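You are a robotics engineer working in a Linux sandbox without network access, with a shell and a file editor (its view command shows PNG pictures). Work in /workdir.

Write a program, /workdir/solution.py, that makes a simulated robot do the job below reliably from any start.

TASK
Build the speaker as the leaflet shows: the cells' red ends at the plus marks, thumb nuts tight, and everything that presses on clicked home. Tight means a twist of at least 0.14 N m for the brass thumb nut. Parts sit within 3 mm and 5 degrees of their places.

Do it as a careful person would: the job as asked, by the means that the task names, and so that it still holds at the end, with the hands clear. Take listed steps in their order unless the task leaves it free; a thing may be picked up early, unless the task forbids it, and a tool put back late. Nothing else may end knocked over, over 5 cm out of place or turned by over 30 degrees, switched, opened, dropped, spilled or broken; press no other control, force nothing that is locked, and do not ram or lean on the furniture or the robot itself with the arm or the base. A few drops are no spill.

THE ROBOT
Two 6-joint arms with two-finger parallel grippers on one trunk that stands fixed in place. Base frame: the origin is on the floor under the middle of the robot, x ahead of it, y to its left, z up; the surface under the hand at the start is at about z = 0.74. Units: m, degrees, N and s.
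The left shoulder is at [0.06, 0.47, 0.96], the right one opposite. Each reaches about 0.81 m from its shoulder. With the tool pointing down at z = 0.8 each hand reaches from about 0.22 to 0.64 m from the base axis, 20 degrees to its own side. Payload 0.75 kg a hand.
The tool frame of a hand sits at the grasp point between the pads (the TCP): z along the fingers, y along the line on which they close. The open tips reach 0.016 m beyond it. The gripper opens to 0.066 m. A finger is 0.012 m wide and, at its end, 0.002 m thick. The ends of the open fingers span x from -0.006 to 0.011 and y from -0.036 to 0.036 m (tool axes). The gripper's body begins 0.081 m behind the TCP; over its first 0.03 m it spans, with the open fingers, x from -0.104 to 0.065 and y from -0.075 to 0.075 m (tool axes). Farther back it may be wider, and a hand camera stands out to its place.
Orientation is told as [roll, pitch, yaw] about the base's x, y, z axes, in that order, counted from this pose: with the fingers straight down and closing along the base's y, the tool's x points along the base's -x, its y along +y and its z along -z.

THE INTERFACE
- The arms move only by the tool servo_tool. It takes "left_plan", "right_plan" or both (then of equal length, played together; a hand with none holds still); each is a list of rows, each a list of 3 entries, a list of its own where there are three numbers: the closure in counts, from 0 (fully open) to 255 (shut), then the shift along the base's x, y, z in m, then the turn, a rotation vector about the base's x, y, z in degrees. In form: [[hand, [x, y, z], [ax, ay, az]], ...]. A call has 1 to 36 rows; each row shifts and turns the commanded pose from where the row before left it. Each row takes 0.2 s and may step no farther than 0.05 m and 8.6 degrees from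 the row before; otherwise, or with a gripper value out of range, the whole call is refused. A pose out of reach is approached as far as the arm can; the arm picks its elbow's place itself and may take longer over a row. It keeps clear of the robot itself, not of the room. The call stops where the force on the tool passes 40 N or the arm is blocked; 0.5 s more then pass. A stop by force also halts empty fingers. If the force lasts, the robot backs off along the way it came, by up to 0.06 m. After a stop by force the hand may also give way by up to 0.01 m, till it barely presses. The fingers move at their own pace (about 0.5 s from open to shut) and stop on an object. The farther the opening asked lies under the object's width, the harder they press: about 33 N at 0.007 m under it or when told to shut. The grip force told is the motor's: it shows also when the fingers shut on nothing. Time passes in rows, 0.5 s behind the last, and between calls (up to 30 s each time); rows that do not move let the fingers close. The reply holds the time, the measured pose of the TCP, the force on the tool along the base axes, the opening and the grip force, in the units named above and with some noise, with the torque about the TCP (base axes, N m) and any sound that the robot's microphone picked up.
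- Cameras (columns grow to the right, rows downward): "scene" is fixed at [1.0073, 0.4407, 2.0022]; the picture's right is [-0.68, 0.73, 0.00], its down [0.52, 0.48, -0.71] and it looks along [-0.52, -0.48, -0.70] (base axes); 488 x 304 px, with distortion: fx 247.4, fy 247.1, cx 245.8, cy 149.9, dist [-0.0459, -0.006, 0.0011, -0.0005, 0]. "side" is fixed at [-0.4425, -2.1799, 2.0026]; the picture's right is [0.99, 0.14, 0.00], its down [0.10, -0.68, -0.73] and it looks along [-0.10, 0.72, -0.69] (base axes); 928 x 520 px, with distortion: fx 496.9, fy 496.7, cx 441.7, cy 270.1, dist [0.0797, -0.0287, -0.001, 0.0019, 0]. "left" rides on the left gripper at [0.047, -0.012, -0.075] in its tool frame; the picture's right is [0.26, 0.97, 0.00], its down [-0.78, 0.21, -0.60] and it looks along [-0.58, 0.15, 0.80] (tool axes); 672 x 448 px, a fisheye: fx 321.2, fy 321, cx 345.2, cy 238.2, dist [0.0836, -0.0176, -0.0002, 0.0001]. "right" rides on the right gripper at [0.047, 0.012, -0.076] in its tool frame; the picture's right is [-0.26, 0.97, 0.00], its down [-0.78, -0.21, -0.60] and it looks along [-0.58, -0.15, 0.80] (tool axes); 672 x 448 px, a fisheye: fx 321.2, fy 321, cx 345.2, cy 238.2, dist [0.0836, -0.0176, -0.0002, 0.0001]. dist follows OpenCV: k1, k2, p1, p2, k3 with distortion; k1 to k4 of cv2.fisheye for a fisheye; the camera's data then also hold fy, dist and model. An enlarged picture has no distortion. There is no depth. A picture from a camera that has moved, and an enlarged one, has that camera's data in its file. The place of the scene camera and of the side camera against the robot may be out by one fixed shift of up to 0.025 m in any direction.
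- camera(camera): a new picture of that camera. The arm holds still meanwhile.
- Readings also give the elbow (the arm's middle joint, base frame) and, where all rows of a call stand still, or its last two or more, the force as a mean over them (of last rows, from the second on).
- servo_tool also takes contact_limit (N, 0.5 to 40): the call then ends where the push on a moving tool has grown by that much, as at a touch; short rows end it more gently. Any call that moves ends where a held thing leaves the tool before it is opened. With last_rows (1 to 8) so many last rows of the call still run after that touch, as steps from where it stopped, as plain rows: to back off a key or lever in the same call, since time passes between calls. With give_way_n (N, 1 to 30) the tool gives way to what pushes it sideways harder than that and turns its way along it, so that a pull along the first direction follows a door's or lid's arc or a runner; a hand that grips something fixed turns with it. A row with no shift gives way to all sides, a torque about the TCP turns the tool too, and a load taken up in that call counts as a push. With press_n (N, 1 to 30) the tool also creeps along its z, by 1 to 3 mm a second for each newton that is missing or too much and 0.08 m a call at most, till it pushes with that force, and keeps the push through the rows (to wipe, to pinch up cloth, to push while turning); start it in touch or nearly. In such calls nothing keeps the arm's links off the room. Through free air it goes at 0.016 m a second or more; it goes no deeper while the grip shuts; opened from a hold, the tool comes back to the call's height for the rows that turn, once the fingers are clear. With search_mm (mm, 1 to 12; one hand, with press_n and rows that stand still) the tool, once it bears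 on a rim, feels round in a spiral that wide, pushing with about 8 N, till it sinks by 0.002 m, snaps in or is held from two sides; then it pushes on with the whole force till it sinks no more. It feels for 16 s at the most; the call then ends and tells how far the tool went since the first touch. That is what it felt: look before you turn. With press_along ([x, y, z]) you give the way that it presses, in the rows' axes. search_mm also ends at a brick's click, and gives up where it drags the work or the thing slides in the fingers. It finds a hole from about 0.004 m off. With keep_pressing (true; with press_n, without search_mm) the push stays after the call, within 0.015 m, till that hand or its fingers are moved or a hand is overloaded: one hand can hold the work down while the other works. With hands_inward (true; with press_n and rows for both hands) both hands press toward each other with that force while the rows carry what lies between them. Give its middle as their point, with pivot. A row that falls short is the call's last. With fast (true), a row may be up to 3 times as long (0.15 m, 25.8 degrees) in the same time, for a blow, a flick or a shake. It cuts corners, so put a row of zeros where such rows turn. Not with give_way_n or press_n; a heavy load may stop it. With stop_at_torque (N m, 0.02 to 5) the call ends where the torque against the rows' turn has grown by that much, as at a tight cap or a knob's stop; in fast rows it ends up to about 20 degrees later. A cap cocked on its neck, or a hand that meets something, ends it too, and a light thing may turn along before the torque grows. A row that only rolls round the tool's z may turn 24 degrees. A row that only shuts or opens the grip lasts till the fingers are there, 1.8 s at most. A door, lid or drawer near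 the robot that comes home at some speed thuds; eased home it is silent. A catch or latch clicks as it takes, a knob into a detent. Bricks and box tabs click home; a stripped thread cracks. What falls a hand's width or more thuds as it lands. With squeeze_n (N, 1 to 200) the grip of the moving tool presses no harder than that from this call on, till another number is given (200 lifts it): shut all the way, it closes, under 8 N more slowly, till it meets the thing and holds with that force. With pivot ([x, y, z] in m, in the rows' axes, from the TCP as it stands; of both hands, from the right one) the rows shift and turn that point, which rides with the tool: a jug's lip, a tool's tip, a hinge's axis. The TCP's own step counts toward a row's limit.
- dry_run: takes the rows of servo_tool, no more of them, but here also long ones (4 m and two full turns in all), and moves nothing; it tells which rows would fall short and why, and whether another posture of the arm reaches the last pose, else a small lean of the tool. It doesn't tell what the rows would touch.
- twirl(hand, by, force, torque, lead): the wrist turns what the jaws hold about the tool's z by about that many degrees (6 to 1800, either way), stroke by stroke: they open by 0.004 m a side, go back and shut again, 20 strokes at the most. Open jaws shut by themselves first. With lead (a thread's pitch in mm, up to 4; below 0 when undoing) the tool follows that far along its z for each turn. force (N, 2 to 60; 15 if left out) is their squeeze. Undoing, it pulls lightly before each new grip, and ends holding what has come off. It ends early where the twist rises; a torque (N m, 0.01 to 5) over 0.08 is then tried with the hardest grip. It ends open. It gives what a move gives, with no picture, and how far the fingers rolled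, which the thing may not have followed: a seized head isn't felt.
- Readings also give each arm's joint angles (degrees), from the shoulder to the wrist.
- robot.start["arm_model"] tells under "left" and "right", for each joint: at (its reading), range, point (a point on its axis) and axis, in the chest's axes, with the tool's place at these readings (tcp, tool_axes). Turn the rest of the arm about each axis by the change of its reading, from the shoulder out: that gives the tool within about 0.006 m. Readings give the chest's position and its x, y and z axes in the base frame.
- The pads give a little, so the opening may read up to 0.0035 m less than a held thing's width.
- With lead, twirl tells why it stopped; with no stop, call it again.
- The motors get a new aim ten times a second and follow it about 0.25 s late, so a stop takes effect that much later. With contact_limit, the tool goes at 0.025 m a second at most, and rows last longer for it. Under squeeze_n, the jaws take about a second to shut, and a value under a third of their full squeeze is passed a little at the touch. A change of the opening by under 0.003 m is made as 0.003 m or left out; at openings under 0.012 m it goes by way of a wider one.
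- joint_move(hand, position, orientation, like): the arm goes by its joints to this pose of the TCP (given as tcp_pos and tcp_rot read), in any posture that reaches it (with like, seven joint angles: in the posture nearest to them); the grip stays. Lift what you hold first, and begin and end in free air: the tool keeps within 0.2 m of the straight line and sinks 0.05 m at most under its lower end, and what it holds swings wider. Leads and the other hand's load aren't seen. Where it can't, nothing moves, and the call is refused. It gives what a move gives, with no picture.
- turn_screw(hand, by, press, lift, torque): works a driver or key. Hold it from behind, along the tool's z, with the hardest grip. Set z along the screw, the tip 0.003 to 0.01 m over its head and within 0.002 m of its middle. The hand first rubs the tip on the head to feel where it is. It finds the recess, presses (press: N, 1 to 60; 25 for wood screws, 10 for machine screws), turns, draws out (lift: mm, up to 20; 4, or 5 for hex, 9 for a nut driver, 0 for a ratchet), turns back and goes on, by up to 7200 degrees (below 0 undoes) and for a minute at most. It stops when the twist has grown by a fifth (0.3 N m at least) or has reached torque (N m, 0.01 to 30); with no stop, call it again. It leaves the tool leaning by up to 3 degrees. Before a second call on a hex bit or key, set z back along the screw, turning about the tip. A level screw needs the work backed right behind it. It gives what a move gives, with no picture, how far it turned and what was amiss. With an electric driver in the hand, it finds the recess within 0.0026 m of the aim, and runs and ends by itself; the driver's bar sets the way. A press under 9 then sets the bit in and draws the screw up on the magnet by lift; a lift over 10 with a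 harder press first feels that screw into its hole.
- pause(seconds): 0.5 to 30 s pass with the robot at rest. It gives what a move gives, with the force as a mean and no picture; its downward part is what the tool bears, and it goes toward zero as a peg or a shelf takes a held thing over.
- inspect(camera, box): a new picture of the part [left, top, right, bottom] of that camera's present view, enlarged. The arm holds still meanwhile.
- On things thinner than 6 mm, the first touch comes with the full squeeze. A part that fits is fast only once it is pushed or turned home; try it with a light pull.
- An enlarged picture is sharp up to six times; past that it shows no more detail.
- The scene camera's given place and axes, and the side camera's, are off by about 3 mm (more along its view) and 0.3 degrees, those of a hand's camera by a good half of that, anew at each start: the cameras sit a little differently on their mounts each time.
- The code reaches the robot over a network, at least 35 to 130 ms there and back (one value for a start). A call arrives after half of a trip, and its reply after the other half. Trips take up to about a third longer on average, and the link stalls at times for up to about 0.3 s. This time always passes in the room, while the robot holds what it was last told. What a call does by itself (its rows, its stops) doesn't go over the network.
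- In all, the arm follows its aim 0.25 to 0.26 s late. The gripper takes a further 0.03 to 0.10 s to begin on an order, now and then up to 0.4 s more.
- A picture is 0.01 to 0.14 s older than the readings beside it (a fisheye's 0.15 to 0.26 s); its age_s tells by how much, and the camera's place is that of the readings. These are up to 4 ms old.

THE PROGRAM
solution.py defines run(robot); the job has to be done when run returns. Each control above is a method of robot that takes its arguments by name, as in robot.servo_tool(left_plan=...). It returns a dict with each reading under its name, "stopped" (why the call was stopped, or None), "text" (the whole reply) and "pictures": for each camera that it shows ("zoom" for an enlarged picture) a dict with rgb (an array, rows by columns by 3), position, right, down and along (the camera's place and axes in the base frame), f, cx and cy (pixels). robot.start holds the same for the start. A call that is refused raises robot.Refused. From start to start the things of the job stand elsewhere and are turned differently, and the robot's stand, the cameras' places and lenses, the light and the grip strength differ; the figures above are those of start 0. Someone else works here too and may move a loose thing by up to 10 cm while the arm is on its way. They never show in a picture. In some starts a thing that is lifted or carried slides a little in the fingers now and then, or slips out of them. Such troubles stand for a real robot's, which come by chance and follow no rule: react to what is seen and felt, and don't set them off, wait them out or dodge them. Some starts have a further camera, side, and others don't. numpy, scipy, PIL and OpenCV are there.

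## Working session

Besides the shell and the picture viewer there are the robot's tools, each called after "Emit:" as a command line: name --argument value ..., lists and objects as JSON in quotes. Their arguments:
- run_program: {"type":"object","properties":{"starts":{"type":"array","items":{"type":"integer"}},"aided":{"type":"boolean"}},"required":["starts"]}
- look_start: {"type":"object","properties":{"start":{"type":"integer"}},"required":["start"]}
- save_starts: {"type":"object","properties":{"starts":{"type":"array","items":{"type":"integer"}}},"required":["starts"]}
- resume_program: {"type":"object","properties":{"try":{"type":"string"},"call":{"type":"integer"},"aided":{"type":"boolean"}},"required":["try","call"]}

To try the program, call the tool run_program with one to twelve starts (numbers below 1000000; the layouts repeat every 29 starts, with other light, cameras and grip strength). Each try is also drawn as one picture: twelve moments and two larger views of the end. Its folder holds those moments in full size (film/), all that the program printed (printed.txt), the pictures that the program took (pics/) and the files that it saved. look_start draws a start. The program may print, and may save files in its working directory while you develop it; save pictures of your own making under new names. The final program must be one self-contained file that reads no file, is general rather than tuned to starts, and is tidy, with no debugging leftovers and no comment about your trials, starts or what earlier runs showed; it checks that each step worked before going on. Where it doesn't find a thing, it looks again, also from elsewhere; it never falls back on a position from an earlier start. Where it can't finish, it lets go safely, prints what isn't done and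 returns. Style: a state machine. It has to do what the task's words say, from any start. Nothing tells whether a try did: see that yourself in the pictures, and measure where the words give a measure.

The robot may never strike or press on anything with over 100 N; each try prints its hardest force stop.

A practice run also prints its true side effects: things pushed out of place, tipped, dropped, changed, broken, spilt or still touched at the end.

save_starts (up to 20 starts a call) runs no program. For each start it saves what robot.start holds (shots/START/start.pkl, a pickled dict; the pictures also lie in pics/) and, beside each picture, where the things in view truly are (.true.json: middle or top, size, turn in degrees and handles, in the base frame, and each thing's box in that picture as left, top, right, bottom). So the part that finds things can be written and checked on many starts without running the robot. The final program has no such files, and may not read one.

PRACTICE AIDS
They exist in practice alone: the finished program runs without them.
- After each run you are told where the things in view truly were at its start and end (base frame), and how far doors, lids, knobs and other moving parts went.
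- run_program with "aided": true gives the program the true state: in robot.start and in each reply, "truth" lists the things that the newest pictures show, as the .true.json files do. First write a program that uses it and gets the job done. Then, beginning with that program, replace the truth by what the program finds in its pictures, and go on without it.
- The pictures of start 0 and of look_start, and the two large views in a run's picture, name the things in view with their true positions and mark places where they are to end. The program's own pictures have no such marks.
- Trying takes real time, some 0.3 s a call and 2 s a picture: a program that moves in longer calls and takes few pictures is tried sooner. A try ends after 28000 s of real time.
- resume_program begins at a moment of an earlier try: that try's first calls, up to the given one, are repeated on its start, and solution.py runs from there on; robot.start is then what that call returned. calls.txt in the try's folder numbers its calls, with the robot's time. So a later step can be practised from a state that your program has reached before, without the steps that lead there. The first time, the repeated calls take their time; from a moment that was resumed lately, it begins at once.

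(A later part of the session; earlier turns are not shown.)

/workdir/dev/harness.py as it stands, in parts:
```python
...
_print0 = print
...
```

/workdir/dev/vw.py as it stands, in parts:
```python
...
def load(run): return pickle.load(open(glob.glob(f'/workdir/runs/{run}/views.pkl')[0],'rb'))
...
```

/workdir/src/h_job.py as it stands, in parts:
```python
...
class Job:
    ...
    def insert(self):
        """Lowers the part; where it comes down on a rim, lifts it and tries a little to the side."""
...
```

```bash
cd /workdir && cat src/b2_kit.py && cat src/f_plan.py
```

```text
# ---------------------------------------------------------------- the kit (mm; x along the speaker, y toward the knob)

TABLE_Z = 0.74
TRAY_Z = TABLE_Z + 4 * MM
WALL_TOP, BOARD_SEAT, PANEL_SEAT = 44.1, 30.5, 45.9
PANEL_TOP = PANEL_SEAT + 4
STEM_SHOULDER = BOARD_SEAT + 20
STUD_PLACES = [(x, y) for x in (-117, 117) for y in (-41, 41)]
STUD_PROFILE = [(2.9, PANEL_SEAT, 0), (2.9, 59.0, 0), (1.95, 60.2, 1)]
STEM_PROFILE = [(4.95, 2.4, 1), (4.95, 20.0, 1), (2.7, 20.0, 0), (2.7, 24.5, 0), (1.4, 26.9, 1)]
SHAFT_PROFILE = [(4.2, 13.2, 1), (4.2, 20.0, 1), (2.7, 20.0, 0), (2.7, 24.5, 0), (1.4, 26.9, 1)]


def turned_shape(name, profile, circles=(), colours=(), count=32):
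    """An upright turned part. Circles are (radius, height) on its top, the first being its rim."""
    radius = max(r for r, _, _ in profile)
    shape = Shape(name, (-radius, -radius, profile[0][1]), (radius, radius, profile[-1][1]), round_about=2)
    shape.lathe(profile, count=count)
    for k, (r, z) in enumerate(circles):
        shape.circle(0, 0, z, r, count if k == 0 else count // 2)
    del shape.lines[:1]
    for tone, r, z in colours:
        shape.colour(tone, ring_points(r, z + 0.2, 6))
    return shape


def add_pins(shape):
    for x in (-42, 42):
        shape.lathe([(2.05, BOARD_SEAT, 0), (2.05, 35.6, 0), (0.8, 38.4, 1)], x, 22, 8)


def shell_shape():
    shape = Shape("shell", (-130, -55, 0), (130, 55, 60))
    shape.box(0, 0, 130, 55, 0, 5.5)
    shape.rectangle(0, 0, WALL_TOP, 130, 55, 6)
    shape.rectangle(0, 0, 2, 130, 55, 8, top=False)
    a, b = 6.75, 1.7
    plus = np.array([(a, -b), (a, b), (b, b), (b, a), (-b, a), (-b, b), (-a, b), (-a, -b), (-b, -b), (-b, -a), (b, -a), (b, -b)])
    for side in (-1, 1):
        shape.box(side * 128.75, 0, 1.25, 55, 0, WALL_TOP)
        shape.box(0, side * 53.75, 130, 1.25, 0, WALL_TOP)
        shape.mark(stroke((side * 127.5, -30, WALL_TOP), (side * 127.5, 30, WALL_TOP), 4), top=False)
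        shape.mark(stroke((-100, side * 52.5, WALL_TOP), (100, side * 52.5, WALL_TOP), 10), top=False)
        row = side * 17.55
        shape.outline(plus + (side * 54, row), 5.7)
        shape.rectangle(-side * 54, row, 5.7, a, b)
        shape.box(0, row, 25, 4.9, 5, 9.2, 7)
        shape.colour("red", [(side * 54 + dx, row, 6) for dx in (-3, 0, 3)])
        for end in (-1, 1):
            for y in (6.4, 28.6):
                shape.box(end * 21, side * y, 3, 1.45, 5, 18.9, 6)
            shape.box(end * 34.5, row, 1, 5, 5, 23.1, 4)
            shape.lathe([(3.8, 6, 0), (3.8, BOARD_SEAT, 1)], end * 42, side * 22, 8)
    for x, y in STUD_PLACES:
        shape.lathe([(7.5, 6, 0), (7.5, PANEL_SEAT, 1)], x, y, 10)
        shape.lathe(STUD_PROFILE, x, y, 10)
    add_pins(shape)
    shape.colour("dark", [(x, y, 45) for x in (-100, -50, 0, 50, 100) for y in (-49, 49)] + [(x, 0, 45) for x in (-122, 122)])
    return shape


def pins_shape():
    shape = Shape("pins", (-46, 18, BOARD_SEAT), (46, 26, 39))
    add_pins(shape)
    return shape


def panel_shape():
    shape = Shape("front panel", (-130, -55, 0), (130, 55, 4))
    shape.box(0, 0, 130, 55, 0, 4, 6)
    shape.rectangle(0, 0, 0, 130, 55, 6, top=False)
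    for x, y in STUD_PLACES:
        shape.circle(x, y, 4, 3.6, 12)
    for side in (-1, 1):
        shape.circle(side * 114, 0, 4, 8, 24)
        shape.circle(side * 68, 0, 4, 23.5, 40)
    for x in (-24, 0, 24):
        shape.circle(x, -20, 4, 6.2, 10)
        for y in (-37.85, -31.25):
            shape.mark(stroke((x - 8, y, 4), (x + 8, y, 4), 4))
    shape.circle(0, 16, 4, 6.2, 10)
    shape.colour("green", [(x, -34.5, 4.2) for x in (-29, -24, -19)])
    shape.colour("orange", [(x, -34.5, 4.2) for x in (19, 24, 29)])
    shape.colour("grey", [(x, y, 4.2) for x in (-95, 95) for y in (-42, 42)] + [(0, 42, 4.2)])
    return shape


def board_shape():
    shape = Shape("amplifier board", (-48, -30, 0), (48, 30, 27))
    shape.box(0, 0, 48, 30, 0, 2.4, 4)
    shape.rectangle(0, 0, 0, 48, 30, 10, top=False)
    for x in (-42, 42):
        shape.circle(x, 22, 2.4, 2.65, 10)
    for x in (-24, 0, 24):
        shape.lathe(STEM_PROFILE, x, -20, 8)
    shape.box(0, 16, 7.85, 7.85, 2.4, 13.2, 4)
    shape.rectangle(0, 16, 2.4, 7.85, 7.85, 5, top=False)
    shape.lathe(SHAFT_PROFILE, 0, 16, 8)
    for y in (-2, 10):
        shape.lathe([(3.85, 2.4, 0), (3.85, 10.8, 1)], 29, y, 10)
    shape.box(-29, 1, 6.9, 6.9, 2.4, 4.6, 4)
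    shape.colour("green", [(x, y, 2.6) for x, y in ((-42, -12), (-42, 10), (-25, 22), (25, 24), (42, 8), (42, -22), (-12, -4), (12, -4))])
    shape.colour("blue", [(x, 16 + y, 13.4) for x in (-6, 6) for y in (-6, 6)])
    return shape


def cell_shape():
    shape = Shape("cell", (-32.5, -9, -9), (32.5, 9, 9), round_about=0)
    shape.lathe([(9, -32.5, 1), (9, 19.5, 1), (9, 32.3, 1)], count=28, rotation=turn((0, np.pi / 2, 0)))
    shape.top_lines += [stroke((x, -6, 7.5), (x, 6, 7.5), 6) for x in (-32.5, 19.5, 32.3)]
    shape.colour("red", [(x, y, 8.4) for x in (23, 28) for y in (-4, 4)])
    shape.colour("blue", [(x, y, 8.4) for x in (-28, -8, 14) for y in (-4, 4)])
    return shape


def tray_shape():
    shape = Shape("tray", (-150, -135, 0), (150, 135, 10))
    shape.rectangle(0, 0, 10, 148, 133, 10)
    return shape


def fingers_shape(opening):
    """Both fingers, in the tool's frame."""
    shape = Shape("fingers", (-10, -42, -10), (13, 42, 17))
    for side in (-1, 1):
        def place(points):
            return (np.array(points, float) + (0, opening / MM / 2, 0)) * (1, side, 1)
        shape.block(place([(x, y, 16.4) for x in (-1.8, 8.7) for y in (0, 1.5)] + [(x, y, -32) for x in (-21, 19) for y in (0, 23.5)]))
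        shape.block(place(box_corners((-30, 0, -62), (25, 33, -40))))
        shape.mark(stroke(*place([(8.7, 0, 16.4), (-1.84, 0, 16.4)]), 8))
        shape.mark(stroke(*place([(-1.84, 0.17, 16.4), (-11.7, 3.03, -10.4)]), 12))
        shape.mark(stroke(*place([(8.7, 0.62, 16.4), (14.22, 12.22, -10.4)]), 12))
    return shape


def cap_shape(name, tone):
    return turned_shape(name, [(7.5, 0, 1), (7.5, 12.7, 0), (6.8, 14.1, 1)], [(7.2, 13.6)], [(tone, 4.5, 14.1)])


def peg_shape(name, profile, lift):
    """What stands out of the panel of a stud, stem or shaft, from the panel's top."""
    profile = [(r, max(z + lift - PANEL_TOP, 0.0), crease) for r, z, crease in profile]
    return turned_shape(name, profile, [profile[-1][:2]], count=20)


SHELL, PINS, TRAY = shell_shape(), pins_shape(), tray_shape()
STUD = peg_shape("stud", STUD_PROFILE, 0)
STEM = peg_shape("stem", STEM_PROFILE, BOARD_SEAT)
SHAFT = peg_shape("shaft", SHAFT_PROFILE, BOARD_SEAT)
FLANGE = turned_shape("flange", [(26, 0, 1), (26, 11.2, 1)], [(26, 11.2), (23, 11.2)], count=40)


class Part:
    """A kind of part and how it is held: the width between the pads, the spot (x, y) between them, how low the
    fingertips go, and the headings of the hand. entry is its way from the first touch to its seat, rest how high it
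    lies in its tray, top where the fingertips can press on it, keel the slope of its axis when it has toppled,
    flank the tones of its side at some heights, if they differ from its top's."""

    def __init__(self, shape, home, width, tips, entry, spot=(0, 0), headings=(0,), clicks=True, rest=0, top=None, keel=None, flank=()):
        self.shape, self.name, self.home, self.clicks = shape, shape.name, home, clicks
        self.width, self.entry, self.rest = width * MM, entry * MM, TRAY_Z + rest * MM
        self.spot, self.headings = np.array([*spot, tips]) * MM, np.array(headings) * DEG
        self.round = shape.round_about == 2
        self.top = shape.corners[:, 2].max() if top is None else top * MM
        self.topples = keel is not None
        if self.topples:
            profile = shape.lathes[0][0]
            height = (profile[:, 0] * np.cos(keel * DEG) - profile[:, 1] * np.sin(keel * DEG)).max() * MM
            self.side_shape, self.side_pose = shape.on_its_side(flank, keel * DEG), frame(turn((0, (keel - 90) * DEG, 0)), UP * height)
            self.waist = profile[profile[:, 0] > profile[:, 0].max() - 0.1, 1].mean() * MM


CELL = Part(cell_shape(), "left", 18, -4.5, 13, headings=(0, 180), rest=9, top=6.7)
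BOARD = Part(board_shape(), "left", 15.7, 4.5, 8.2, (0, 16), (0, 90, 180, 270), clicks=False, rest=9, top=13.2)
PANEL = Part(panel_shape(), "left", 39.2, -2, 14, (-110.4, 0), (90, 270), clicks=False, rest=14)
NUT = Part(turned_shape("thumb nut", [(7, 0, 0), (7, 3, 0), (10.8, 3, 1), (10.8, 13, 1)], [(10.8, 13), (3.3, 13)],
                        [("yellow", 7.5, 13)]), "left", 21.5, 2.0, 10, clicks=False, keel=0)
DRIVER = Part(turned_shape("driver", [(14.8, 0, 1), (14.8, 11.8, 1), (22.8, 25.8, 0), (22.8, 27.8, 0), (26, 27.8, 1), (26, 39, 1)],
                           [(26, 39), (23, 39)], [("dark", 15, 39), *[("not red", r, 39) for r in (24.2, 24.5, 24.8)]], 40),
              "right", 52, 30, 27.8, clicks=False, keel=22, flank=[("dark", 3), ("dark", 6), ("dark", 9), ("not dark", 17), ("not dark", 23)])
GRILLE = Part(turned_shape("grille", [(29.6, 0, 1), (29.6, 15.9, 1)], [(29.6, 15.9), (26.35, 15.9)],
                           [("red", 28, 15.9)], 48), "right", 59.2, 4, 11.2)
TWEETER = Part(turned_shape("tweeter", [(7.1, 0, 1), (7.1, 8.3, 0), (10.5, 8.3, 1), (10.5, 18.5, 0), (9.7, 19.5, 0)],
                            [(10.3, 19), (7, 19.5)], [("dark", 8.7, 19.5)]), "right", 21, 11.3, 8.3, keel=0)
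KNOB = Part(turned_shape("volume knob", [(11.5, 0, 1), (11.5, 16.8, 1), (10.7, 17.9, 1)], [(11.1, 17.4)],
                         [("grey", 7, 17.9)]), "right", 23, 5, 7, keel=0)
GREEN_CAP = Part(cap_shape("green cap", "green"), "right", 15, 4, 7, keel=0)
WHITE_CAP = Part(cap_shape("white cap", "pale"), "right", 15, 4, 7, keel=0)
ORANGE_CAP = Part(cap_shape("orange cap", "orange"), "right", 15, 4, 7, keel=0)


class Step:
    """A part and its seat in the shell's frame; peg is the shape on the panel that it slips over."""

    def __init__(self, part, x, y, z, yaw=0.0, peg=None):
        self.part, self.peg = part, peg
        self.seat = frame(about_z(yaw * DEG), np.array([x, y, z]) * MM)
        self.done, self.fast, self.tries = False, False, 0


def leaflet():
    return ([Step(CELL, 0, 17.5, 19), Step(CELL, 0, -17.5, 19, 180), Step(BOARD, 0, 0, BOARD_SEAT), Step(PANEL, 0, 0, PANEL_SEAT)]
            + [Step(NUT, x, y, PANEL_TOP, peg=STUD) for x, y in STUD_PLACES]
            + [Step(DRIVER, x, 0, PANEL_TOP - 27.8) for x in (-68, 68)]
            + [Step(GRILLE, x, 0, PANEL_TOP, peg=FLANGE) for x in (-68, 68)]
            + [Step(TWEETER, x, 0, PANEL_TOP - 8.3) for x in (-114, 114)]
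            + [Step(KNOB, 0, 16, STEM_SHOULDER, peg=SHAFT)]
            + [Step(cap, x, -20, STEM_SHOULDER, peg=STEM) for cap, x in ((GREEN_CAP, -24), (WHITE_CAP, 0), (ORANGE_CAP, 24))])


# ---------------------------------------------------------------- planning

LEANS = np.array([0, 6, 12, 17, 22, 27, 32, -8]) * DEG
WAIST_LEANS = np.outer([34, 42, 50, 57, 64, 70, 80, 90, 102, 115], (1, -1)).ravel() * DEG
SPINS = np.array([frame(about_z(spin * DEG)) for spin in range(0, 360, 10)])
HOVER = 0.045
RELAY_COST, HOPELESS = 1.5, 25.0
FINGER_TIP = np.array([(x, y, 16.4) for x, y in ((-1.8, 0), (8.7, 0), (-1.8, 1.2), (3.5, 1.5), (8.7, 1.2))]) * MM
FINGER_ROOT = np.array([(x, y, -32) for x, y in ((-20, 0), (19, 0), (-19, 20), (0, 23.5), (19, 22))]) * MM
FINGER_POINTS = np.vstack([FINGER_TIP + share * (FINGER_ROOT - FINGER_TIP) for share in np.r_[0:0.5:0.06, 0.56:1.01:0.11]])
CAMERA_POINTS = np.array([(x, y, z) for x, z in ((72, -62), (40, -55)) for y in (-35, 0, 35)]) * MM
BODY_POINTS = np.array([(x, y, -81) for x in (-104, -60, 20, 65) for y in (-70, -25, 25, 70)]) * MM


def clearance(poses, opening, obstacles):
    """For each tool pose, about how far the hand stays from the table and the obstacles (shape, pose), up to 0.01 m."""
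    finger = FINGER_POINTS + (0, opening / 2, 0)
    hand = np.r_[BODY_POINTS, CAMERA_POINTS, finger, finger * (1, -1, 1)]
    points = np.einsum("nij,kj->nki", poses[:, :3, :3], hand) + poses[:, None, :3, 3]
    room, body = np.minimum(points[..., 2] - TABLE_Z + 3 * MM, 0.01), slice(len(BODY_POINTS))
    room[:, :-2 * len(finger)] = np.minimum(points[:, :-2 * len(finger), 2] - TABLE_Z - 0.022, 0.01)
    for shape, pose in obstacles:
        local = carry(inverse(pose), points)
        outside = (np.abs(local - shape.middle) - shape.size / 2).max(-1)
        room[:, body] = np.minimum(room[:, body], outside[:, body] - 2 * MM)
        near = outside < 0.01
        for planes in shape.blocks if near.any() else ():
            room[near] = np.minimum(room[near], (local[near] @ planes[:, :3].T + planes[:, 3]).max(1))
    return room.min(1)


def grip_pose(spot, heading, lean, pad_x=3 * MM):
    """The tool pose with the pads over the spot and the lowest fingertip at its height."""
    pose = tool_pose((0, 0, 0), heading, lean)
    pad, tips = carry(pose, (pad_x, 0, 11 * MM)), carry(pose, [(-1.8 * MM, 0, 16.4 * MM), (8.7 * MM, 0, 16.4 * MM)])
    pose[:3, 3] = spot - (pad[0], pad[1], tips[:, 2].min())
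    return pose


def jaw_width(part):
    return min(part.width + (0.009 if part is CELL else 0.012), OPEN_WIDTH)


def best_spin(arm, part, place, grip, obstacles, opening):
    """The cost of the best way to have the part at this place with this grip, and the part's pose for it."""
    poses = place @ SPINS[:None if part.round else 1]
    tools = poses @ grip
    strain = np.maximum(arm.strain(tools), arm.strain(shift(z=part.entry + 0.03) @ tools))
    twist = np.abs(wrap(heading_of(tools) - arm.bearing(tools[:, :3, 3])))
    tilt = np.abs(tools[:, 2, 1]) * part.round
    usable = (strain < 1) & (tilt < 0.45) & (tools[:, 2, 2] < -0.1)
    cost = np.where(usable, strain ** 2 + 0.15 * twist + 6 * tilt ** 2, np.inf)
    if usable.any():
        room = clearance(tools[usable], opening, obstacles) / MM
        cost[usable] += 1.5 * np.maximum(1 - room / 4, 0) ** 2 + 1.5 * np.maximum(-room, 0)
    best = int(np.argmin(cost))
    return cost[best], poses[best]


def upright_grips(part):
    return [grip_pose(part.spot, heading, lean) for lean in LEANS for heading in part.headings]


def waist_grips(part):
    """Grips aslant on the waist: the hand leans one way to take the part lying, and the other way to stand it up."""
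    return [tool_pose(UP * part.waist, 0.0, lean) @ shift(-3 * MM, 0, -12 * MM) for lean in WAIST_LEANS]


def grip_costs(arms, part, place, grips, obstacles, taking):
    """For each arm and grip, the cost of taking the part at a place, or of leaving it there."""
    def cost(arm, grip):
        value, pose = best_spin(arm, part, place, grip, obstacles, jaw_width(part) if taking else part.width + 0.006)
        lean = np.arccos(min(-(pose @ grip if part.round else grip)[2, 2], 1.0))
        return value + taking * 0.6 * (lean / (20 * DEG)) ** 2

    return np.array([[cost(arm, grip) for grip in grips] for arm in arms])


def plan_handling(bench, arms, items, target):
    """The best way to bring one of the items to the target: (cost, grip, arm, spot, item). Where there is a spot,
    the part is first put down there, to be taken anew."""
    part, built, upright = items[0].part, bench.built(), upright_grips(items[0].part)

    def cheapest(place, grips, ways, item=None):
        costs = grip_costs(arms, part, place, grips, bench.loose(item) + built, True) + np.array([onward for onward, _ in ways])
        way, arm, grip = np.unravel_index(np.argmin(costs), costs.shape)
        return costs.min(), grips[grip], arms[arm], ways[way][1], item

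    def relays(spots, grips, next_grips, ways):
        return [(grip_costs(arms, part, spot, grips, bench.loose() + built, False) + RELAY_COST + cheapest(spot, next_grips, ways)[0], spot)
                for spot in spots]

    seating = grip_costs(arms, part, target, upright, built, False)
    seating[:, 1:] += HOPELESS * (part is NUT)
    direct, standing = [(seating, None)], [item for item in items if not item.lying]
    plans = [cheapest(item.pose, upright, direct, item) for item in standing]
    if standing and part is not PANEL and min(plan[0] for plan in plans) > RELAY_COST + 0.5:
        ways = direct + relays(bench.resting_spots(part), upright, upright, direct)
        plans = [cheapest(item.pose, upright, ways, item) for item in standing]
    elif not standing:
        waist = waist_grips(part)
        ways = [(np.full((len(arms), len(waist)), np.inf), None)] + relays(bench.resting_spots(part), waist, upright, direct)
        ways += relays(bench.lying_spots(part), waist, waist, ways)
        plans = [cheapest(item.pose, waist, ways, item) for item in items]
    return min(plans, key=lambda plan: plan[0])


def footprint(shape, pose, count=13):
    low, high = shape.corners.min(0), shape.corners.max(0)
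    if shape.round_about == 2:
        return carry(pose, ring_points(high[0], 0, 8))
    corners = np.array([(low[0], low[1], 0), (high[0], low[1], 0), (high[0], high[1], 0), (low[0], high[1], 0)])
    return carry(pose, np.vstack([np.linspace(a, b, count) for a, b in zip(corners, np.roll(corners, -1, axis=0))]))


def flat_distance(shape, poses, points):
    """How far the nearest of the points lies outside the shape's outline from above, for each pose."""
    local = np.einsum("nki,nij->nkj", points - poses[:, None, :3, 3], poses[:, :3, :3])[..., :2]
    if shape.round_about == 2:
        return np.linalg.norm(local, axis=-1).min(1) - shape.size[0] / 2
    beyond = np.abs(local) - shape.size[:2] / 2
    return (np.linalg.norm(np.maximum(beyond, 0), axis=-1) + np.minimum(beyond.max(-1), 0)).min(1)


def flat_poses(xs, ys, yaws, z=TABLE_Z):
    return np.array([frame(about_z(yaw), (x, y, z)) for x, y, yaw in zip(xs, ys, yaws)])


def shell_trouble(poses, left, right, table_edge):
    """By how much (m) the worst of the later steps would be out of easy reach, for each pose of the shell."""
    def beyond(arm, x, y, allowance):
        place = poses[:, :2, :2] @ (x * MM, y * MM) + poses[:, :2, 3]
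        return np.linalg.norm(place - arm.shoulder[:2], axis=1) - (arm.upper_arm + arm.forearm - 0.035) - allowance

    terms = [beyond(left, 0, y, 0.055) for y in (-18, 18)] + [beyond(left, -110, 0, 0.0), beyond(right, -24, 0, 0.06)]
    terms += [np.minimum(beyond(left, x, y, 0.0), beyond(right, x, y, 0.0)) for x, y in STUD_PLACES]
    nearest = np.min([poses[:, 0, :2] @ np.multiply(place, MM) + poses[:, 0, 3] for place in STUD_PLACES], axis=0)
    return np.max(terms, axis=0) + 10 * np.maximum(max(table_edge + 0.016, 0.24) - nearest, 0)


def shell_grips():
    """Ways to take the shell by a wall, and how good each is."""
    walls = [((x, y * 53.75), heading) for x in (0, -45, 45, -85, 85) for y in (-1, 1) for heading in (0, 180)]
    walls += [((x * 128.75, 0), heading) for x in (-1, 1) for heading in (90, 270)]
    grips = [(grip_pose(np.array([*spot, WALL_TOP - 15]) * MM, heading * DEG, lean * DEG), abs(spot[0]) / 400 + lean / 60)
             for spot, heading in walls for lean in (0, 12, 24)]
    return np.array([grip for grip, _ in grips]), np.array([cost for _, cost in grips])


def plan_drag(arms, start, goal, obstacles, table_edge):
    """The first stretch of the best way to slide the shell to the goal: (arm, grip, the shell's poses on the way)."""
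    spots = flat_poses(*np.array(np.meshgrid(table_edge + np.arange(0.1, 0.25, 0.01), goal[1, 3] + np.arange(-0.1, 0.1, 0.005), 0.0)).reshape(3, -1))
    room = np.linalg.norm(spots[:, None, :2, 3] - obstacles[:, :2], axis=2).min(1) - np.hypot(0.13, 0.055)
    worth = np.minimum(room, 0.015) - 0.05 * np.linalg.norm((spots - goal)[:, :2, 3], axis=1)
    hub = spots[np.argmax(worth), :2, 3]
    first, least = np.r_[start[:2, 3], yaw_of(start)], wrap(yaw_of(goal) - yaw_of(start))
    grips, grip_costs = shell_grips()
    best = (np.inf, None)
    for swing in (least, least - np.sign(least) * 2 * np.pi):
        last = np.r_[goal[:2, 3], first[2] + swing]
        for corners in ([first, last], [first, np.r_[hub, first[2]], np.r_[hub, last[2]], last],
                        [first, np.r_[first[0], hub[1], first[2]], np.r_[hub, first[2]], np.r_[hub, last[2]], last]):
            path = [first]
            for a, b in zip(corners, corners[1:]):
                path += list(np.linspace(a, b, int(np.linalg.norm((b - a) * (1, 1, 0.14)) / 0.012) + 2)[1:])
            poses = flat_poses(*np.array(path).T)
            room = flat_distance(SHELL, poses, obstacles)
            cost = 300 * max(0.0, min(0.006, room[0], room[-1]) - room.min()) + 0.01 * len(poses)
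            tools = poses[:, None] @ grips
            strain = np.array([arm.strain(tools) for arm in arms])
            usable = np.array([arm.strain(shift(z=0.035) @ tools) for arm in arms]) < 1
            usable &= strain < 0.9
            stretch, at = None, 0
            for _ in range(4):
                lengths = np.cumprod(usable[:, at:], axis=1).sum(1)
                k, g = np.unravel_index(np.argmax(lengths - grip_costs - strain[:, at:].mean(1).clip(0, 1) / 2), lengths.shape)
                if lengths[k, g] < 2:
                    break
                stretch = stretch or (arms[k], grips[g], poses[:lengths[k, g]])
                at, cost = at + lengths[k, g] - 1, cost + 1
                if at == len(poses) - 1:
                    break
            cost += 0.3 * (len(poses) - 1 - at)
            if stretch and cost < best[0]:
                best = (cost, stretch)
    return best[1]
```

```bash
cd /workdir && cat dev/flow.sh dev/lg.sh dev/s.sh dev/vw.py dev/_stop.py; ls runs | tail -14; ls runs/032_start34 | head -30
```

```text
#!/bin/bash
for s in "$@"; do echo "== $s"; grep -E "^STATE|^!!" /workdir/runs/$s/log.txt | awk '/^!!/{printf " [%s]", substr($0,4,46); next} {if($6!=p){printf "\n %s:%s@%s", $6,$7,$4; p=$6}; printf " %s", $2}' | sed 's/ pick place insert press check choose$/ ok/; s/ pick place insert press check screw check choose$/ ok/' | grep -v "[0-9] ok$" | cut -c1-${W:-520}; done
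#!/bin/bash
# lg.sh RUN FROM TO  : log between call numbers
awk -v a=$2 -v b=$3 '/^  [0-9]+ t/{c=$1} c>=a && c<=b' /workdir/runs/$1/log.txt | grep -v "^      e " | sed -E 's#(left|right) joints allow a turn about the tool.s z of: \[[^]]*\]( / )?##; s#stops so far: [0-9]+, the hardest at [0-9]+ N( / )?##; s/ servo / /; s/ +/ /g; s/\[ /[/g; s/ \]/]/g' | cut -c1-${4:-300}
#!/bin/bash
# s.sh RUN FROM TO : short log
/workdir/dev/lg.sh $1 $2 $3 ${4:-190} | grep -v "^ [0-9]* t[0-9]* [lr] n[0-9]* d[^s]*$"
# vw.py RUN "idx list" size cols [nofit]
import sys,pickle,glob; sys.path.insert(0,'/workdir'); sys.path.insert(0,'/workdir/dev')
import numpy as np,cv2
from plot import grid
src=''.join(open(f).read() for f in sorted(glob.glob('/workdir/src/*.py')))+open('/workdir/dev/harness.py').read()
exec(compile(src,'sol','exec'))
def load(run): return pickle.load(open(glob.glob(f'/workdir/runs/{run}/views.pkl')[0],'rb'))
def view(r):
    v=View(dict(f=r['f'],cx=r['c'][0],cy=r['c'][1],rgb=cv2.imdecode(r['jpg'],1)[:,:,::-1]),r['camera'],[(fingers_shape(r['opening']),r['tool'])]); return v
def snap(run,pat): return _unflat(pickle.load(open(sorted(glob.glob(f'/workdir/runs/{run}/snap_{pat}.pkl'))[-1],'rb')),None)
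def overlay(v,im,shape,pose,others=()):
    e,_=v.edges_of(shape,pose,others)
    if len(e):
        fin=max(2,.45*MM/v.pixel_size(carry(pose,shape.middle))); off,st,_=v.probe(pose,e,1.5*fin)
        for u,o,k in zip(v.project(carry(pose,e[:,:3])),off,st): cv2.circle(im,tuple(np.round(u*16).astype(int)),22,(0,255,0) if k>.3 and abs(o)<.7*fin else (0,0,255),-1,cv2.LINE_AA,4)
def base(v): return np.ascontiguousarray((255*(v.rgb[:,:,::-1]/255)**.75).astype(np.uint8))
def picture(r,size,fits=True,label=''):
    v=view(r); im=base(v)
    for f in r['fits'] if fits else ():
        if f['shape']: overlay(v,im,_NAMED[f['shape']],f['pose'],[(_NAMED[n],p) for n,p in f['others']])
    k=size/max(im.shape[:2]); im=cv2.resize(im,None,fx=k,fy=k,interpolation=cv2.INTER_AREA if k<1 else cv2.INTER_CUBIC); cv2.putText(im,f"{label}{r['n']} {r['state']}",(3,14),0,.5,(0,255,255)); return im
if __name__=='__main__':
    ims=[]
    for run in sys.argv[1].split(','):
        V=load(run); ims+=[picture(V[i],int(sys.argv[3]),len(sys.argv)<6,run.split('start')[-1]+':') for i in eval(sys.argv[2]) if i<len(V)]
    grid(ims,int(sys.argv[4]))
__all__=[k for k in globals() if not k.startswith('__')]

_H.stop=lambda j: j.troubles>14
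MOST_TRIES=7
_choose0=Job.choose
def _choose(self):
    for s in self.bench.steps:
        if not s.done and s.tries>=MOST_TRIES and self.bench.closed:
            s.done=True
            print('SKIPPED', s.part.name)
            continue
        if not s.done: break
    return _choose0(self)
Job.choose=_choose
def _goon(name):
    f=getattr(Job,name)
    def g(self):
        r=f(self)
        return 'choose' if r=='finish' and not self.arm.load else r
    setattr(Job,name,g)
for _n in ('push','screw','recover'): _goon(_n)
031_start7
031_start9
032_start29
032_start32
032_start34
032_start37
032_start40
032_start42
032_start44
032_start46
032_start47
032_start49
032_start50
032_start52
calls.txt
film
film.png
log.txt
pics
printed.txt
snap_0000_prepare.pkl
snap_0012_survey.pkl
snap_0046_take_stock.pkl
snap_0063_shift_shell.pkl
snap_0083_settle_in.pkl
snap_0083_shift_shell.pkl
snap_0100_choose.pkl
snap_0100_pick.pkl
snap_0114_set_down.pkl
snap_0127_choose.pkl
snap_0129_pick.pkl
snap_0145_place.pkl
snap_0150_insert.pkl
snap_0160_press.pkl
snap_0169_check.pkl
snap_0170_push.pkl
snap_0191_check.pkl
snap_0192_push.pkl
snap_0210_check.pkl
snap_0211_push.pkl
snap_0231_check.pkl
snap_0232_push.pkl
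snap_0249_check.pkl
snap_0250_push.pkl
```

```bash
cd /workdir && dev/s.sh 032_start34 100 215 230 | head -120
```

```text
 view 36 left call 104 (481.7 75.5 816.5 | -1.6 -17.3 -95.0)
 pin cell s0.84 a0.84 sh1.00 t0.70 (481.5 82.5 753.0 | -0.1 -1.9 86.7) d[2.09 -0.18 1.78 -3.32 -3.65 0.43]
 view 37 left call 109 (481.9 81.9 781.4 | -0.7 -15.1 -91.9)
 pin cell s0.88 a0.88 sh1.00 t0.90 (481.6 82.4 753.6 | -0.1 -1.7 86.9) d[-0.23 0. 0.26 0.12 -0.15 0.6]
STATE set_down call 114 step 0 cell left t214 real316
 view 38 left call 117 (426.3 -48.3 807.0 | 0.3 -17.1 -88.7)
 pin cell s0.83 a0.83 sh0.81 t1.00 (426.3 -47.8 794.1 | 0.0 0.6 91.1) d[-0.43 -0. 0.4 0.03 0.3 0.72]
 pin shell s0.56 a0.78 sh0.21 t0.70 (321.7 -125.9 739.4 | 0.0 -0.1 -88.0) d[0.06 0. -0. -0.89 -1.51 -0.61]
STATE choose call 127 step 0 cell left t231 real336
 plan right lean 0 spot None
STATE pick call 129 step 0 cell right t237 real340
 view 39 right call 133 (424.3 -36.1 801.4 | -0.2 -0.4 44.0)
 pin cell s0.82 a0.82 sh1.00 t1.00 (424.3 -37.3 751.2 | 0.0 -0.5 89.0) d[0.44 0. -0.96 -0.66 7.47 2.2]
 view 40 right call 135 (423.9 -26.3 805.7 | -0.3 0.5 151.2)
 pin cell s0.86 a0.86 sh1.00 t1.00 (424.6 -36.9 750.7 | -0.0 -1.8 89.3) d[1.3 -0.02 0.23 0.33 0.39 -0.53]
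 view 41 right call 138 (425.6 -35.9 777.9 | 0.1 1.6 80.6)
 pin cell s0.85 a0.85 sh1.00 t1.00 (425.2 -37.3 748.5 | -0.0 -0.6 89.3) d[-1.24 0.01 0.05 0.55 -0.37 -2.12]
STATE place call 145 step 0 cell right t257 real362
 view 42 right call 148 (341.2 -137.1 811.1 | -0.2 0.2 6.7)
 pin cell s0.83 a0.83 sh0.69 t0.86 (341.5 -134.6 799.2 | 0.4 -4.2 -88.7) d[3.87 0.08 0.13 0.44 -0.72 -1.88]
 pin shell s0.88 a0.88 sh1.15 t1.00 (323.8 -118.9 739.4 | 0.0 0.2 -88.9) d[-0.22 0.01 -0.84 1.22 5.51 -0.6]
 view 43 right call 150 (338.3 -123.0 790.4 | 0.2 -4.5 -85.6)
 pin cell s0.86 a0.86 sh0.69 t0.86 (338.8 -121.3 778.5 | -0.1 2.8 -88.6) d[-2.32 -0.06 -0.09 0.09 0.11 0.23]
 pin shell s0.90 a0.90 sh1.00 t0.83 (323.7 -118.6 739.6 | 0.1 0.2 -88.8) d[0.06 0.04 0.02 -0.09 0.27 0.21]
STATE insert call 150 step 0 cell right t267 real377
 above [-0.1 0.2 0.04 -0.24 -0.27 -1.52]
 left 4.5 miss [0.05 0.02 0.21 -0.37 0.37 4.49]
STATE press call 160 step 0 cell right t278 real391
 left 2.0
 left 1.7
 left 0.9
 left 0.7
 left -0.0
 left -2.7
STATE check call 169 step 0 cell right t291 real409
 view 44 right call 170 (340.9 -128.7 808.1 | -1.8 -0.5 120.9)
 pin shell s0.91 a0.91 sh1.43 t0.80 (323.6 -118.8 739.7 | -0.0 0.3 -88.8) d[-0.16 -0.1 0.01 -0.03 -0.15 0.04]
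 pin cell s0.68 a0.85 sh1.00 t0.50 (341.4 -118.5 759.5 | -0.0 -1.5 -89.2) d[1.85 0.04 -0.4 0.23 -0.17 0.83]
 off seat [1.85 0.04 -0.4 0.23 -0.17 0.83]
STATE push call 170 step 0 cell right t291 real410
 left 11.2
 left 10.8
 left 10.5
 left 10.4
 left 10.4
 left 10.2
STATE check call 191 step 0 cell right t319 real442
 view 45 right call 192 (344.1 -128.5 833.6 | -1.8 -0.0 91.5)
 pin shell s0.88 a0.88 sh1.51 t0.80 (323.6 -118.8 739.5 | -0.1 0.3 -88.8) d[0.02 -0.05 0.02 -0.09 0.03 -0.14]
 pin cell s0.68 a0.86 sh1.00 t0.50 (340.9 -118.1 760.3 | -0.1 1.4 -88.8) d[-1.13 -0.02 0.04 -0.1 0.2 1.76]
 off seat [-1.13 -0.02 0.04 -0.1 0.2 1.76]
STATE push call 192 step 0 cell right t319 real444
 200 t329 r n2 d[0.7 0.5 -2.1] -> p[348. -107.5 781.] F[-1.4 -2.4 -0.9] T[0.23 -0.19 0.05] o11.8 g1 stopped in row 2 (right hand): the force on the tool passed its limit at 40 N (the readings are from after the stop); the commande
 left 8.9
 left 8.6
 left 8.2
 left 8.0
 left 7.9
 left 7.7
 208 t342 r n1 d[2.5 2.1 15.3] -> p[347.6 -108.3 787.1] F[-2.2 -3. 0.3] T[0.28 -0.17 0.05] o11.5 g0 stopped in row 1 (right hand): the held thing left the tool; the commanded pose is now the measured one
STATE check call 210 step 0 cell right t346 real476
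 view 46 right call 211 (342.3 -129.7 831.0 | -0.5 -1.8 -122.5)
 pin shell s0.90 a0.90 sh1.48 t0.80 (323.7 -118.6 739.5 | -0.1 0.3 -88.8) d[0. 0.01 -0.01 0.18 0.16 -0.]
 pin cell s0.63 a0.79 sh1.00 t0.50 (341.6 -117.9 760.2 | -0.1 1.6 -88.7) d[-1.27 -0.03 0.12 0.38 0.26 1.65]
 off seat [-1.27 -0.03 0.12 0.38 0.26 1.65]
STATE push call 211 step 0 cell right t346 real478
```

```bash
cd /workdir && cat src/c_arm.py
```

```text
# ---------------------------------------------------------------- arms

OPEN_WIDTH = 0.066
TRAVEL_Z = TABLE_Z + 0.135
PLAY = np.array([0.15, 0.66, 0.25, 0.15, 0.14, 0.06]) * DEG
STIFFNESS = np.array([65.0, 245, 290, 40, 75, 10])
TOUCH_FORCE = 8.0
SHORT_WAY = 0.1
TURNING_JOINTS = [0, 1, 3, 4, 5, 6]
BENDING_JOINTS = [1, 2, 4]
SOUNDS = ("snap", "click", "thud", "crack")


def tool_pose(point, heading, lean=0.0):
    """Fingers down, closing across the heading, and leaning so that they point along it."""
    return frame(about_z(heading) @ turn((0, -lean, 0)) @ TOOL_DOWN, point)


def heading_of(poses):
    return np.arctan2(-poses[..., 1, 0] - poses[..., 0, 1], poses[..., 1, 1] - poses[..., 0, 0])


def camera_pose(picture):
    axes = np.array([picture["right"], picture["down"], picture["along"]], float).T
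    return frame(Rotation.from_matrix(axes).as_matrix(), picture["position"])


class Arm:
    """One arm. Poses are true ones: the joint readings plus the errors that its camera has shown them to have."""

    def __init__(self, robot, side):
        self.robot, self.side = robot, side
        model, chest = robot.start["arm_model"][side], np.round(robot.start["chest position"], 3)
        self.model_angles = np.array(model["at"])[TURNING_JOINTS] * DEG
        self.axes = unit(np.array(model["axis"])[TURNING_JOINTS])
        self.pivots = np.array(model["point"])[TURNING_JOINTS] + chest
        self.model_tool = frame(Rotation.from_matrix(np.array(model["tool_axes"]).T).as_matrix(), model["tcp"] + chest)
        self.shoulder, elbow, wrist = self.pivots[BENDING_JOINTS]
        self.upper_arm, self.forearm = np.linalg.norm(elbow - self.shoulder), np.linalg.norm(wrist - elbow)
        self.hand_length = np.linalg.norm(self.model_tool[:3, 3] - wrist)
        self.errors = np.zeros(9)
        self.slack, self.excess = np.zeros(6), np.zeros(6)
        self.closure = 0
        self.heard = set()
        self.partner = self.load = self.grip = None
        self.roll_axis = -UP
        self.take(robot.start)

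    def forward(self, angles):
        """The tool's pose at these joint angles, and how it turns and shifts with each."""
        link, axes, pivots = np.eye(4), [], []
        for axis, pivot, angle in zip(self.axes, self.pivots, angles - self.model_angles):
            axes.append(link[:3, :3] @ axis)
            pivots.append(carry(link, pivot))
            rotation = turn(axis * angle)
            link = link @ frame(rotation, pivot - rotation @ pivot)
        pose, axes = link @ self.model_tool, np.array(axes)
        return pose, np.vstack([axes.T, np.cross(axes, pose[:3, 3] - np.array(pivots)).T])

    def solve(self, pose, angles=None):
        """Joint angles for a pose, elbow up."""
        if angles is None:
            bearing = self.bearing(self.wrist_of(pose))
            senses = np.sign(self.axes[:, 2])
            angles = np.array([senses[0] * bearing, 0.4, 1.4, 0.0, 1.3, senses[5] * wrap(heading_of(pose) - bearing)])
        for _ in range(40):
            reached, jacobian = self.forward(angles)
            step = np.linalg.solve(jacobian.T @ jacobian + 1e-6 * np.eye(6), jacobian.T @ gap(pose, reached))
            angles = angles + step * min(1.0, 0.3 / max(np.abs(step).max(), 1e-9))
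            angles[2] = max(angles[2], 4 * DEG)
            if np.abs(step).max() < 1e-6:
                break
        return angles

    def amiss(self, angles, errors=None):
        """True minus read joint angles: an offset each, and a droop that grows with the tool's leverage."""
        errors = self.errors if errors is None else errors
        droop = np.zeros(6)
        droop[BENDING_JOINTS] = -errors[6:] * self.forward(angles)[1][5, BENDING_JOINTS]
        return errors[:6] + droop

    def wrist_of(self, poses):
        return poses[..., :3, 3] - self.hand_length * poses[..., :3, 2]

    def bearing(self, points):
        return np.arctan2(points[..., 1] - self.shoulder[1], points[..., 0] - self.shoulder[0])

    def spare_reach(self, poses):
        return self.upper_arm + self.forearm - np.linalg.norm(self.wrist_of(poses) - self.shoulder, axis=-1)

    def strain(self, poses):
        """0 for easy poses, 1 and more for those that are too far, too near, or too straight or twisted at the wrist."""
        wrist = self.wrist_of(poses)
        out = wrist - self.shoulder
        distance, bearing = np.linalg.norm(out, axis=-1), self.bearing(wrist)
        cosine = (self.forearm ** 2 + distance ** 2 - self.upper_arm ** 2) / (2 * self.forearm * distance)
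        slope = np.arcsin(out[..., 2] / distance) - np.arccos(np.clip(cosine, -1, 1))
        forearm = np.stack([np.cos(slope) * np.cos(bearing), np.cos(slope) * np.sin(bearing), np.sin(slope)], -1)
        bend = np.arccos(np.clip((forearm * poses[..., :3, 2]).sum(-1), -1, 1)) / DEG
        twist = np.abs(wrap(heading_of(poses) - bearing)) / DEG
        terms = [(0.035 - self.spare_reach(poses)) / 0.027, (32 - bend) / 14, (bend - 100) / 18, (twist - 100) / 50,
                 (0.25 - np.hypot(out[..., 0], out[..., 1])) / 0.07, (0.24 - np.hypot(wrist[..., 0], wrist[..., 1])) / 0.07]
        return np.maximum(np.max(terms, axis=0), 0)

    def take(self, reply):
        self.reply = reply
        rotation = Rotation.from_euler("xyz", reply[self.side + "_tcp_rot"], degrees=True).as_matrix()
        read = frame(rotation @ TOOL_DOWN, reply[self.side + "_tcp_pos"])
        angles = np.array(reply[self.side + "_joint angles"])[TURNING_JOINTS] * DEG
        pose, jacobian = self.forward(angles)
        weight = np.array([1, 1, 1, 400, 400, 400.0])
        self.joints = angles + np.linalg.solve(jacobian.T @ (jacobian * weight[:, None]) + np.eye(6),
                                               jacobian.T @ (weight * gap(read, pose)))
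        self.opening = reply[self.side + "_opening"]
        self.lift = reply[self.side + "_force"][2]
        self.torque = -pose[:3, 2] @ reply[self.side + "_torque"]
        self.heard |= {sound for sound in SOUNDS if sound in reply["text"].lower()}

    @property
    def pose(self):
        return self.forward(self.joints + self.amiss(self.joints))[0]

    def send(self, steps, rests, **options):
        """Plays these steps (turn, shift) and some still rows; tells whether nothing stopped them."""
        rows = [[self.closure, step[3:].tolist(), (step[:3] / DEG).tolist()] for step in [*steps, *np.zeros((rests, 6))]]
        for first in range(0, len(rows), 36):
            self.take(self.robot.servo_tool(**{self.side + "_plan": rows[first:first + 36]}, **options))
            self.partner.take(self.reply)
            if self.reply["stopped"]:
                self.roll_axis = self.forward(self.joints)[0][:3, 2]
                return False
        for step in steps:
            self.roll_axis = turn(step[:3]) @ self.roll_axis
        return True

    def wrist_way(self, start, end):
        return self.wrist_of(self.forward(end)[0]) - self.wrist_of(self.forward(start)[0])

    def between(self, start, end, share):
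        """The pose part way from one set of joint angles to another. On a long way the wrist goes straight;
        on a short one the joints turn evenly, so that none turns back."""
        angles, way = start + share * (end - start), self.wrist_way(start, end)
        return shift(*(share * way - self.wrist_way(start, angles)) * (np.linalg.norm(way) > SHORT_WAY)) @ self.forward(angles)[0]

    def steps_between(self, start, end, pace):
        length = np.linalg.norm((self.forward(end)[0] - self.forward(start)[0])[:3, 3])
        fewest = int(max(length / pace, np.abs(end - start)[3:].max() / (12 * DEG))) + 1
        for count in range(fewest, 4 * fewest + 30):
            poses = [self.between(start, end, share) for share in np.linspace(0, 1, count + 1)]
            steps = np.array([gap(b, a) for a, b in zip(poses, poses[1:])])
            if np.linalg.norm(steps[:, :3], axis=1).max() < 8 * DEG and np.linalg.norm(steps[:, 3:], axis=1).max() < 0.045:
                return steps
        raise Trouble("no smooth way to a pose")

    def move(self, *goals, pace=0.035, rests=1, **options):
        """Moves through poses. Each joint is sent past its place by the play that its friction leaves."""
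        before = self.joints
        places = [before] + [angles - self.amiss(angles - self.amiss(angles)) for angles in map(self.solve, goals)]
        length = np.linalg.norm(self.wrist_way(*places[-2:]))
        if length > SHORT_WAY:
            places.insert(-1, self.solve(self.between(*places[-2:], 1 - 0.7 * SHORT_WAY / length), places[-1]))
        start = aim = before + self.slack
        steps = []
        for place, wanted in zip(places, places[1:]):
            way = np.clip((wanted - place) / (0.08 * DEG), -1, 1)
            steps += list(self.steps_between(aim, wanted + way * PLAY, pace))
            aim = wanted + way * PLAY
        free = self.send(steps, rests, **options)
        moved = (np.abs(self.joints - before) > 0.1 * DEG) & (np.abs(aim - start) > 0.1 * DEG)
        self.slack = np.clip(aim - self.joints, -PLAY, PLAY) if free else np.zeros(6)
        self.slack += 0.6 * moved * free * (np.sign(way) * PLAY - self.slack)
        self.excess = (aim - self.joints - self.slack) * free
        return free

    def miss(self, goal):
        """How far the tool is from a pose, in m and in radians."""
        step = gap(goal, self.pose)
        return np.linalg.norm(step[3:]), np.linalg.norm(step[:3])

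    def within_reach(self, pose):
        out = self.wrist_of(pose) - self.shoulder
        return shift(*-unit(out * (1, 1, 0)) * 1.1 * max(0.0, 0.012 - self.spare_reach(pose))) @ pose

    def travel(self, goal, rests=3):
        """Goes up, over and down to a pose."""
        here = self.pose
        way = []
        if np.linalg.norm((goal - here)[:2, 3]) > 0.03 or self.miss(goal)[1] > 12 * DEG:
            way = [self.within_reach(shift(z=TRAVEL_Z - pose[2, 3]) @ pose) for pose in (here, goal) if pose[2, 3] < TRAVEL_Z - 0.005]
        if goal[2, 3] < TRAVEL_Z - 0.005 and way:
            self.require(self.move(*way, rests=0), way[-1], 0.03)
            way = []
        self.require(self.move(*way, goal, rests=rests), goal, 0.03)
        if self.miss(goal)[0] > 0.012:
            self.require(self.move(goal, rests=rests), goal, 0.012)

    def require(self, free, goal, tolerance):
        if not free:
            raise Trouble(f"the {self.side} arm was stopped: {self.reply['stopped']}")
        if self.miss(goal)[0] > tolerance:
            raise Trouble(f"the {self.side} arm falls short of a pose")

    def glide(self, goal, stride=0.004):
        """Goes straight down to a pose in short strides, each making good the error of the last, unless something
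        holds it up. It tells how much of the way is left."""
        load, idle = np.zeros(6), 0
        for _ in range(int(abs(self.pose[2, 3] - goal[2, 3]) / stride) + 8):
            left = self.pose[2, 3] - goal[2, 3]
            if left < 0.5 * MM:
                break
            if not self.move(shift(z=left - stride if left > 1.3 * stride else 0.0) @ goal):
                return left
            idle = idle + 1 if left - (self.pose[2, 3] - goal[2, 3]) < 0.7 * MM else 0
            load = load * (idle > 0) + self.excess
            if self.lift > TOUCH_FORCE or idle == 3:
                self.slack += load
                break
        return self.pose[2, 3] - goal[2, 3]

    def settle(self, goal, tolerance, tries=5):
        """Corrects the tool's place sideways till it is within the tolerance."""
        for _ in range(tries):
            step = gap(goal, self.pose)
            if np.hypot(*step[3:5]) < tolerance and np.linalg.norm(step[:3]) < 1.0 * DEG:
                return True
            level = min(self.pose[2, 3] - 0.3 * MM, goal[2, 3] + 1 * MM)
            self.require(self.move(shift(z=max(level - goal[2, 3], -2 * MM)) @ goal), goal, np.inf)
        return False

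    def set_opening(self, width):
        self.closure = int(np.clip(round(255 * (1 - width / OPEN_WIDTH)), 0, 255))
        self.send([], 3)

    def bear_down(self, force, step=np.zeros(6), rests=2):
        """Sends the soft joints so far past their places that the tool pushes straight down with this force,
        as it makes a step (turn, shift). A force of 0 takes all load off."""
        jacobian = self.forward(self.joints)[1]
        lead = -force * jacobian[5] / STIFFNESS
        aim = self.joints + lead + np.clip(2 * lead, -PLAY, PLAY) + np.linalg.solve(jacobian, step)
        free = self.send(self.steps_between(self.joints + self.slack, aim, 0.006), rests)
        self.slack = (aim - self.joints) * free
        return free

    def find_roll_axis(self):
        """Commands a whole pose anew, so that the axis of the commanded tool is known exactly."""
        pose = self.forward(self.joints + self.slack)[0]
        angles = Rotation.from_matrix(pose[:3, :3] @ TOOL_DOWN).as_euler("xyz", degrees=True)
        self.take(self.robot.joint_move(hand=self.side, position=pose[:3, 3].tolist(), orientation=angles.tolist(),
                                        like=list(self.reply[self.side + "_joint angles"])))
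        self.roll_axis, self.slack = pose[:3, 2], np.zeros(6)

    @property
    def twist(self):
        """How far the last joint has turned the hand, counter-clockwise from above."""
        return np.sign(self.axes[5, 2]) * self.joints[5]

    def roll(self, angle, stride=23 * DEG, rests=0, **options):
        """Turns the last joint alone, clockwise from above; tells whether nothing stopped it."""
        count = int(abs(angle) / stride) + 1
        return self.send([np.r_[self.roll_axis * angle / count, 0, 0, 0]] * count, rests, **options)
```

```bash
cd /workdir && cat > /tmp/c1.py <<'E'
import sys; sys.path.insert(0,'/workdir/dev')
from vw import *
import glob,re
for run in sorted(glob.glob('/workdir/runs/03[0-2]_start*'))+sorted(glob.glob('/workdir/runs/029_start*')):
    r=run.split('/')[-1]
    try: V=load(r)
    except Exception as e: continue
    rows={}
    for v in V:
        for t in v.get('truth') or []:
            if 'cell' in t['name'] and 'shell' not in t['name']:
                rows.setdefault(t['name'],[]).append((v['n'],np.round(t.get('middle',t.get('top')),3).tolist(),t.get('turn')))
    _print0(r,{k:(x[0],x[-1]) for k,x in rows.items()})
E
python3 - <<'E'
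import sys; sys.path.insert(0,'/workdir/dev')
from vw import *
V=load('032_start34')
_print0(V[36].keys()); 
for t in V[36]['truth'][:16]: _print0(t)
E
grep -i cell summ.txt | head -8
```

```text
dict_keys(['n', 'call', 'state', 'side', 'camera', 'f', 'c', 'opening', 'tool', 'joints', 'fits', 'truth', 'jpg'])
{'name': 'speaker shell', 'centre': [0.334, -0.119, 0.77], 'size': [0.26, 0.11, 0.06], 'yaw': -87.0, 'tilt': 0, 'foot_top_z': [0.74, 0.8]}
{'name': 'amplifier board', 'centre': [0.362, 0.136, 0.77], 'size': [0.096, 0.06, 0.027], 'yaw': 125.0, 'tilt': 7, 'foot_top_z': [0.75, 0.789]}
{'name': 'speaker front panel', 'centre': [0.568, 0.158, 0.76], 'size': [0.26, 0.11, 0.004], 'yaw': -92.0, 'tilt': 0, 'foot_top_z': [0.758, 0.762]}
{'name': 'speaker driver', 'centre': [0.589, -0.357, 0.763], 'size': [0.052, 0.052, 0.039], 'yaw': -85.0, 'tilt': 0, 'foot_top_z': [0.744, 0.783]}
{'name': 'speaker driver', 'centre': [0.599, -0.476, 0.763], 'size': [0.052, 0.052, 0.039], 'yaw': -85.0, 'tilt': 0, 'foot_top_z': [0.744, 0.783]}
{'name': 'lithium cell', 'centre': [0.488, 0.093, 0.753], 'size': [0.065, 0.018, 0.018], 'yaw': -92.0, 'tilt': 0, 'foot_top_z': [0.744, 0.762]}
{'name': 'lithium cell', 'centre': [0.44, 0.094, 0.753], 'size': [0.065, 0.018, 0.018], 'yaw': -92.0, 'tilt': 0, 'foot_top_z': [0.744, 0.762]}
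{'name': 'brass thumb nut', 'centre': [0.384, 0.251, 0.75], 'size': [0.022, 0.022, 0.013], 'yaw': 88.0, 'tilt': 0, 'foot_top_z': [0.744, 0.757]}
{'name': 'brass thumb nut', 'centre': [0.382, 0.193, 0.75], 'size': [0.022, 0.022, 0.013], 'yaw': 88.0, 'tilt': 0, 'foot_top_z': [0.744, 0.757]}
{'name': 'brass thumb nut', 'centre': [0.378, 0.077, 0.75], 'size': [0.022, 0.022, 0.013], 'yaw': 88.0, 'tilt': 0, 'foot_top_z': [0.744, 0.757]}
{'name': 'round grille', 'centre': [0.504, -0.364, 0.752], 'size': [0.06, 0.058, 0.016], 'yaw': 95.0, 'tilt': 0, 'foot_top_z': [0.744, 0.76]}
{'name': 'tweeter', 'centre': [0.377, -0.341, 0.755], 'size': [0.021, 0.021, 0.022], 'yaw': 155.0, 'tilt': 0, 'foot_top_z': [0.744, 0.765]}
{'name': 'round grille', 'centre': [0.514, -0.483, 0.752], 'size': [0.06, 0.058, 0.016], 'yaw': 95.0, 'tilt': 0, 'foot_top_z': [0.744, 0.76]}
{'name': 'tweeter', 'centre': [0.448, -0.499, 0.755], 'size': [0.021, 0.021, 0.022], 'yaw': 95.0, 'tilt': 0, 'foot_top_z': [0.744, 0.765]}
{'name': 'volume knob', 'centre': [0.442, -0.429, 0.753], 'size': [0.023, 0.023, 0.018], 'yaw': 95.0, 'tilt': 0, 'foot_top_z': [0.744, 0.762]}
{'name': 'green button cap', 'centre': [0.394, -0.488, 0.751], 'size': [0.015, 0.015, 0.014], 'yaw': 95.0, 'tilt': 0, 'foot_top_z': [0.744, 0.758]}
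    0 lithium cell [0.489, 0.131, 0.753] [0.065, 0.018, 0.018] -98.0 0 [0.744, 0.762]
    0 lithium cell [0.537, 0.124, 0.753] [0.065, 0.018, 0.018] -98.0 0 [0.744, 0.762]
    1 lithium cell [0.472, 0.257, 0.753] [0.065, 0.018, 0.018] -95.0 0 [0.744, 0.762]
    1 lithium cell [0.519, 0.253, 0.753] [0.065, 0.018, 0.018] -95.0 0 [0.744, 0.762]
    2 lithium cell [0.325, 0.16, 0.753] [0.065, 0.018, 0.018] -89.0 0 [0.744, 0.762]
    2 lithium cell [0.373, 0.16, 0.753] [0.065, 0.018, 0.018] -89.0 0 [0.744, 0.762]
    3 lithium cell [0.431, 0.246, 0.753] [0.065, 0.018, 0.018] -92.0 0 [0.744, 0.762]
    3 lithium cell [0.479, 0.244, 0.753] [0.065, 0.018, 0.018] -92.0 0 [0.744, 0.762]
```

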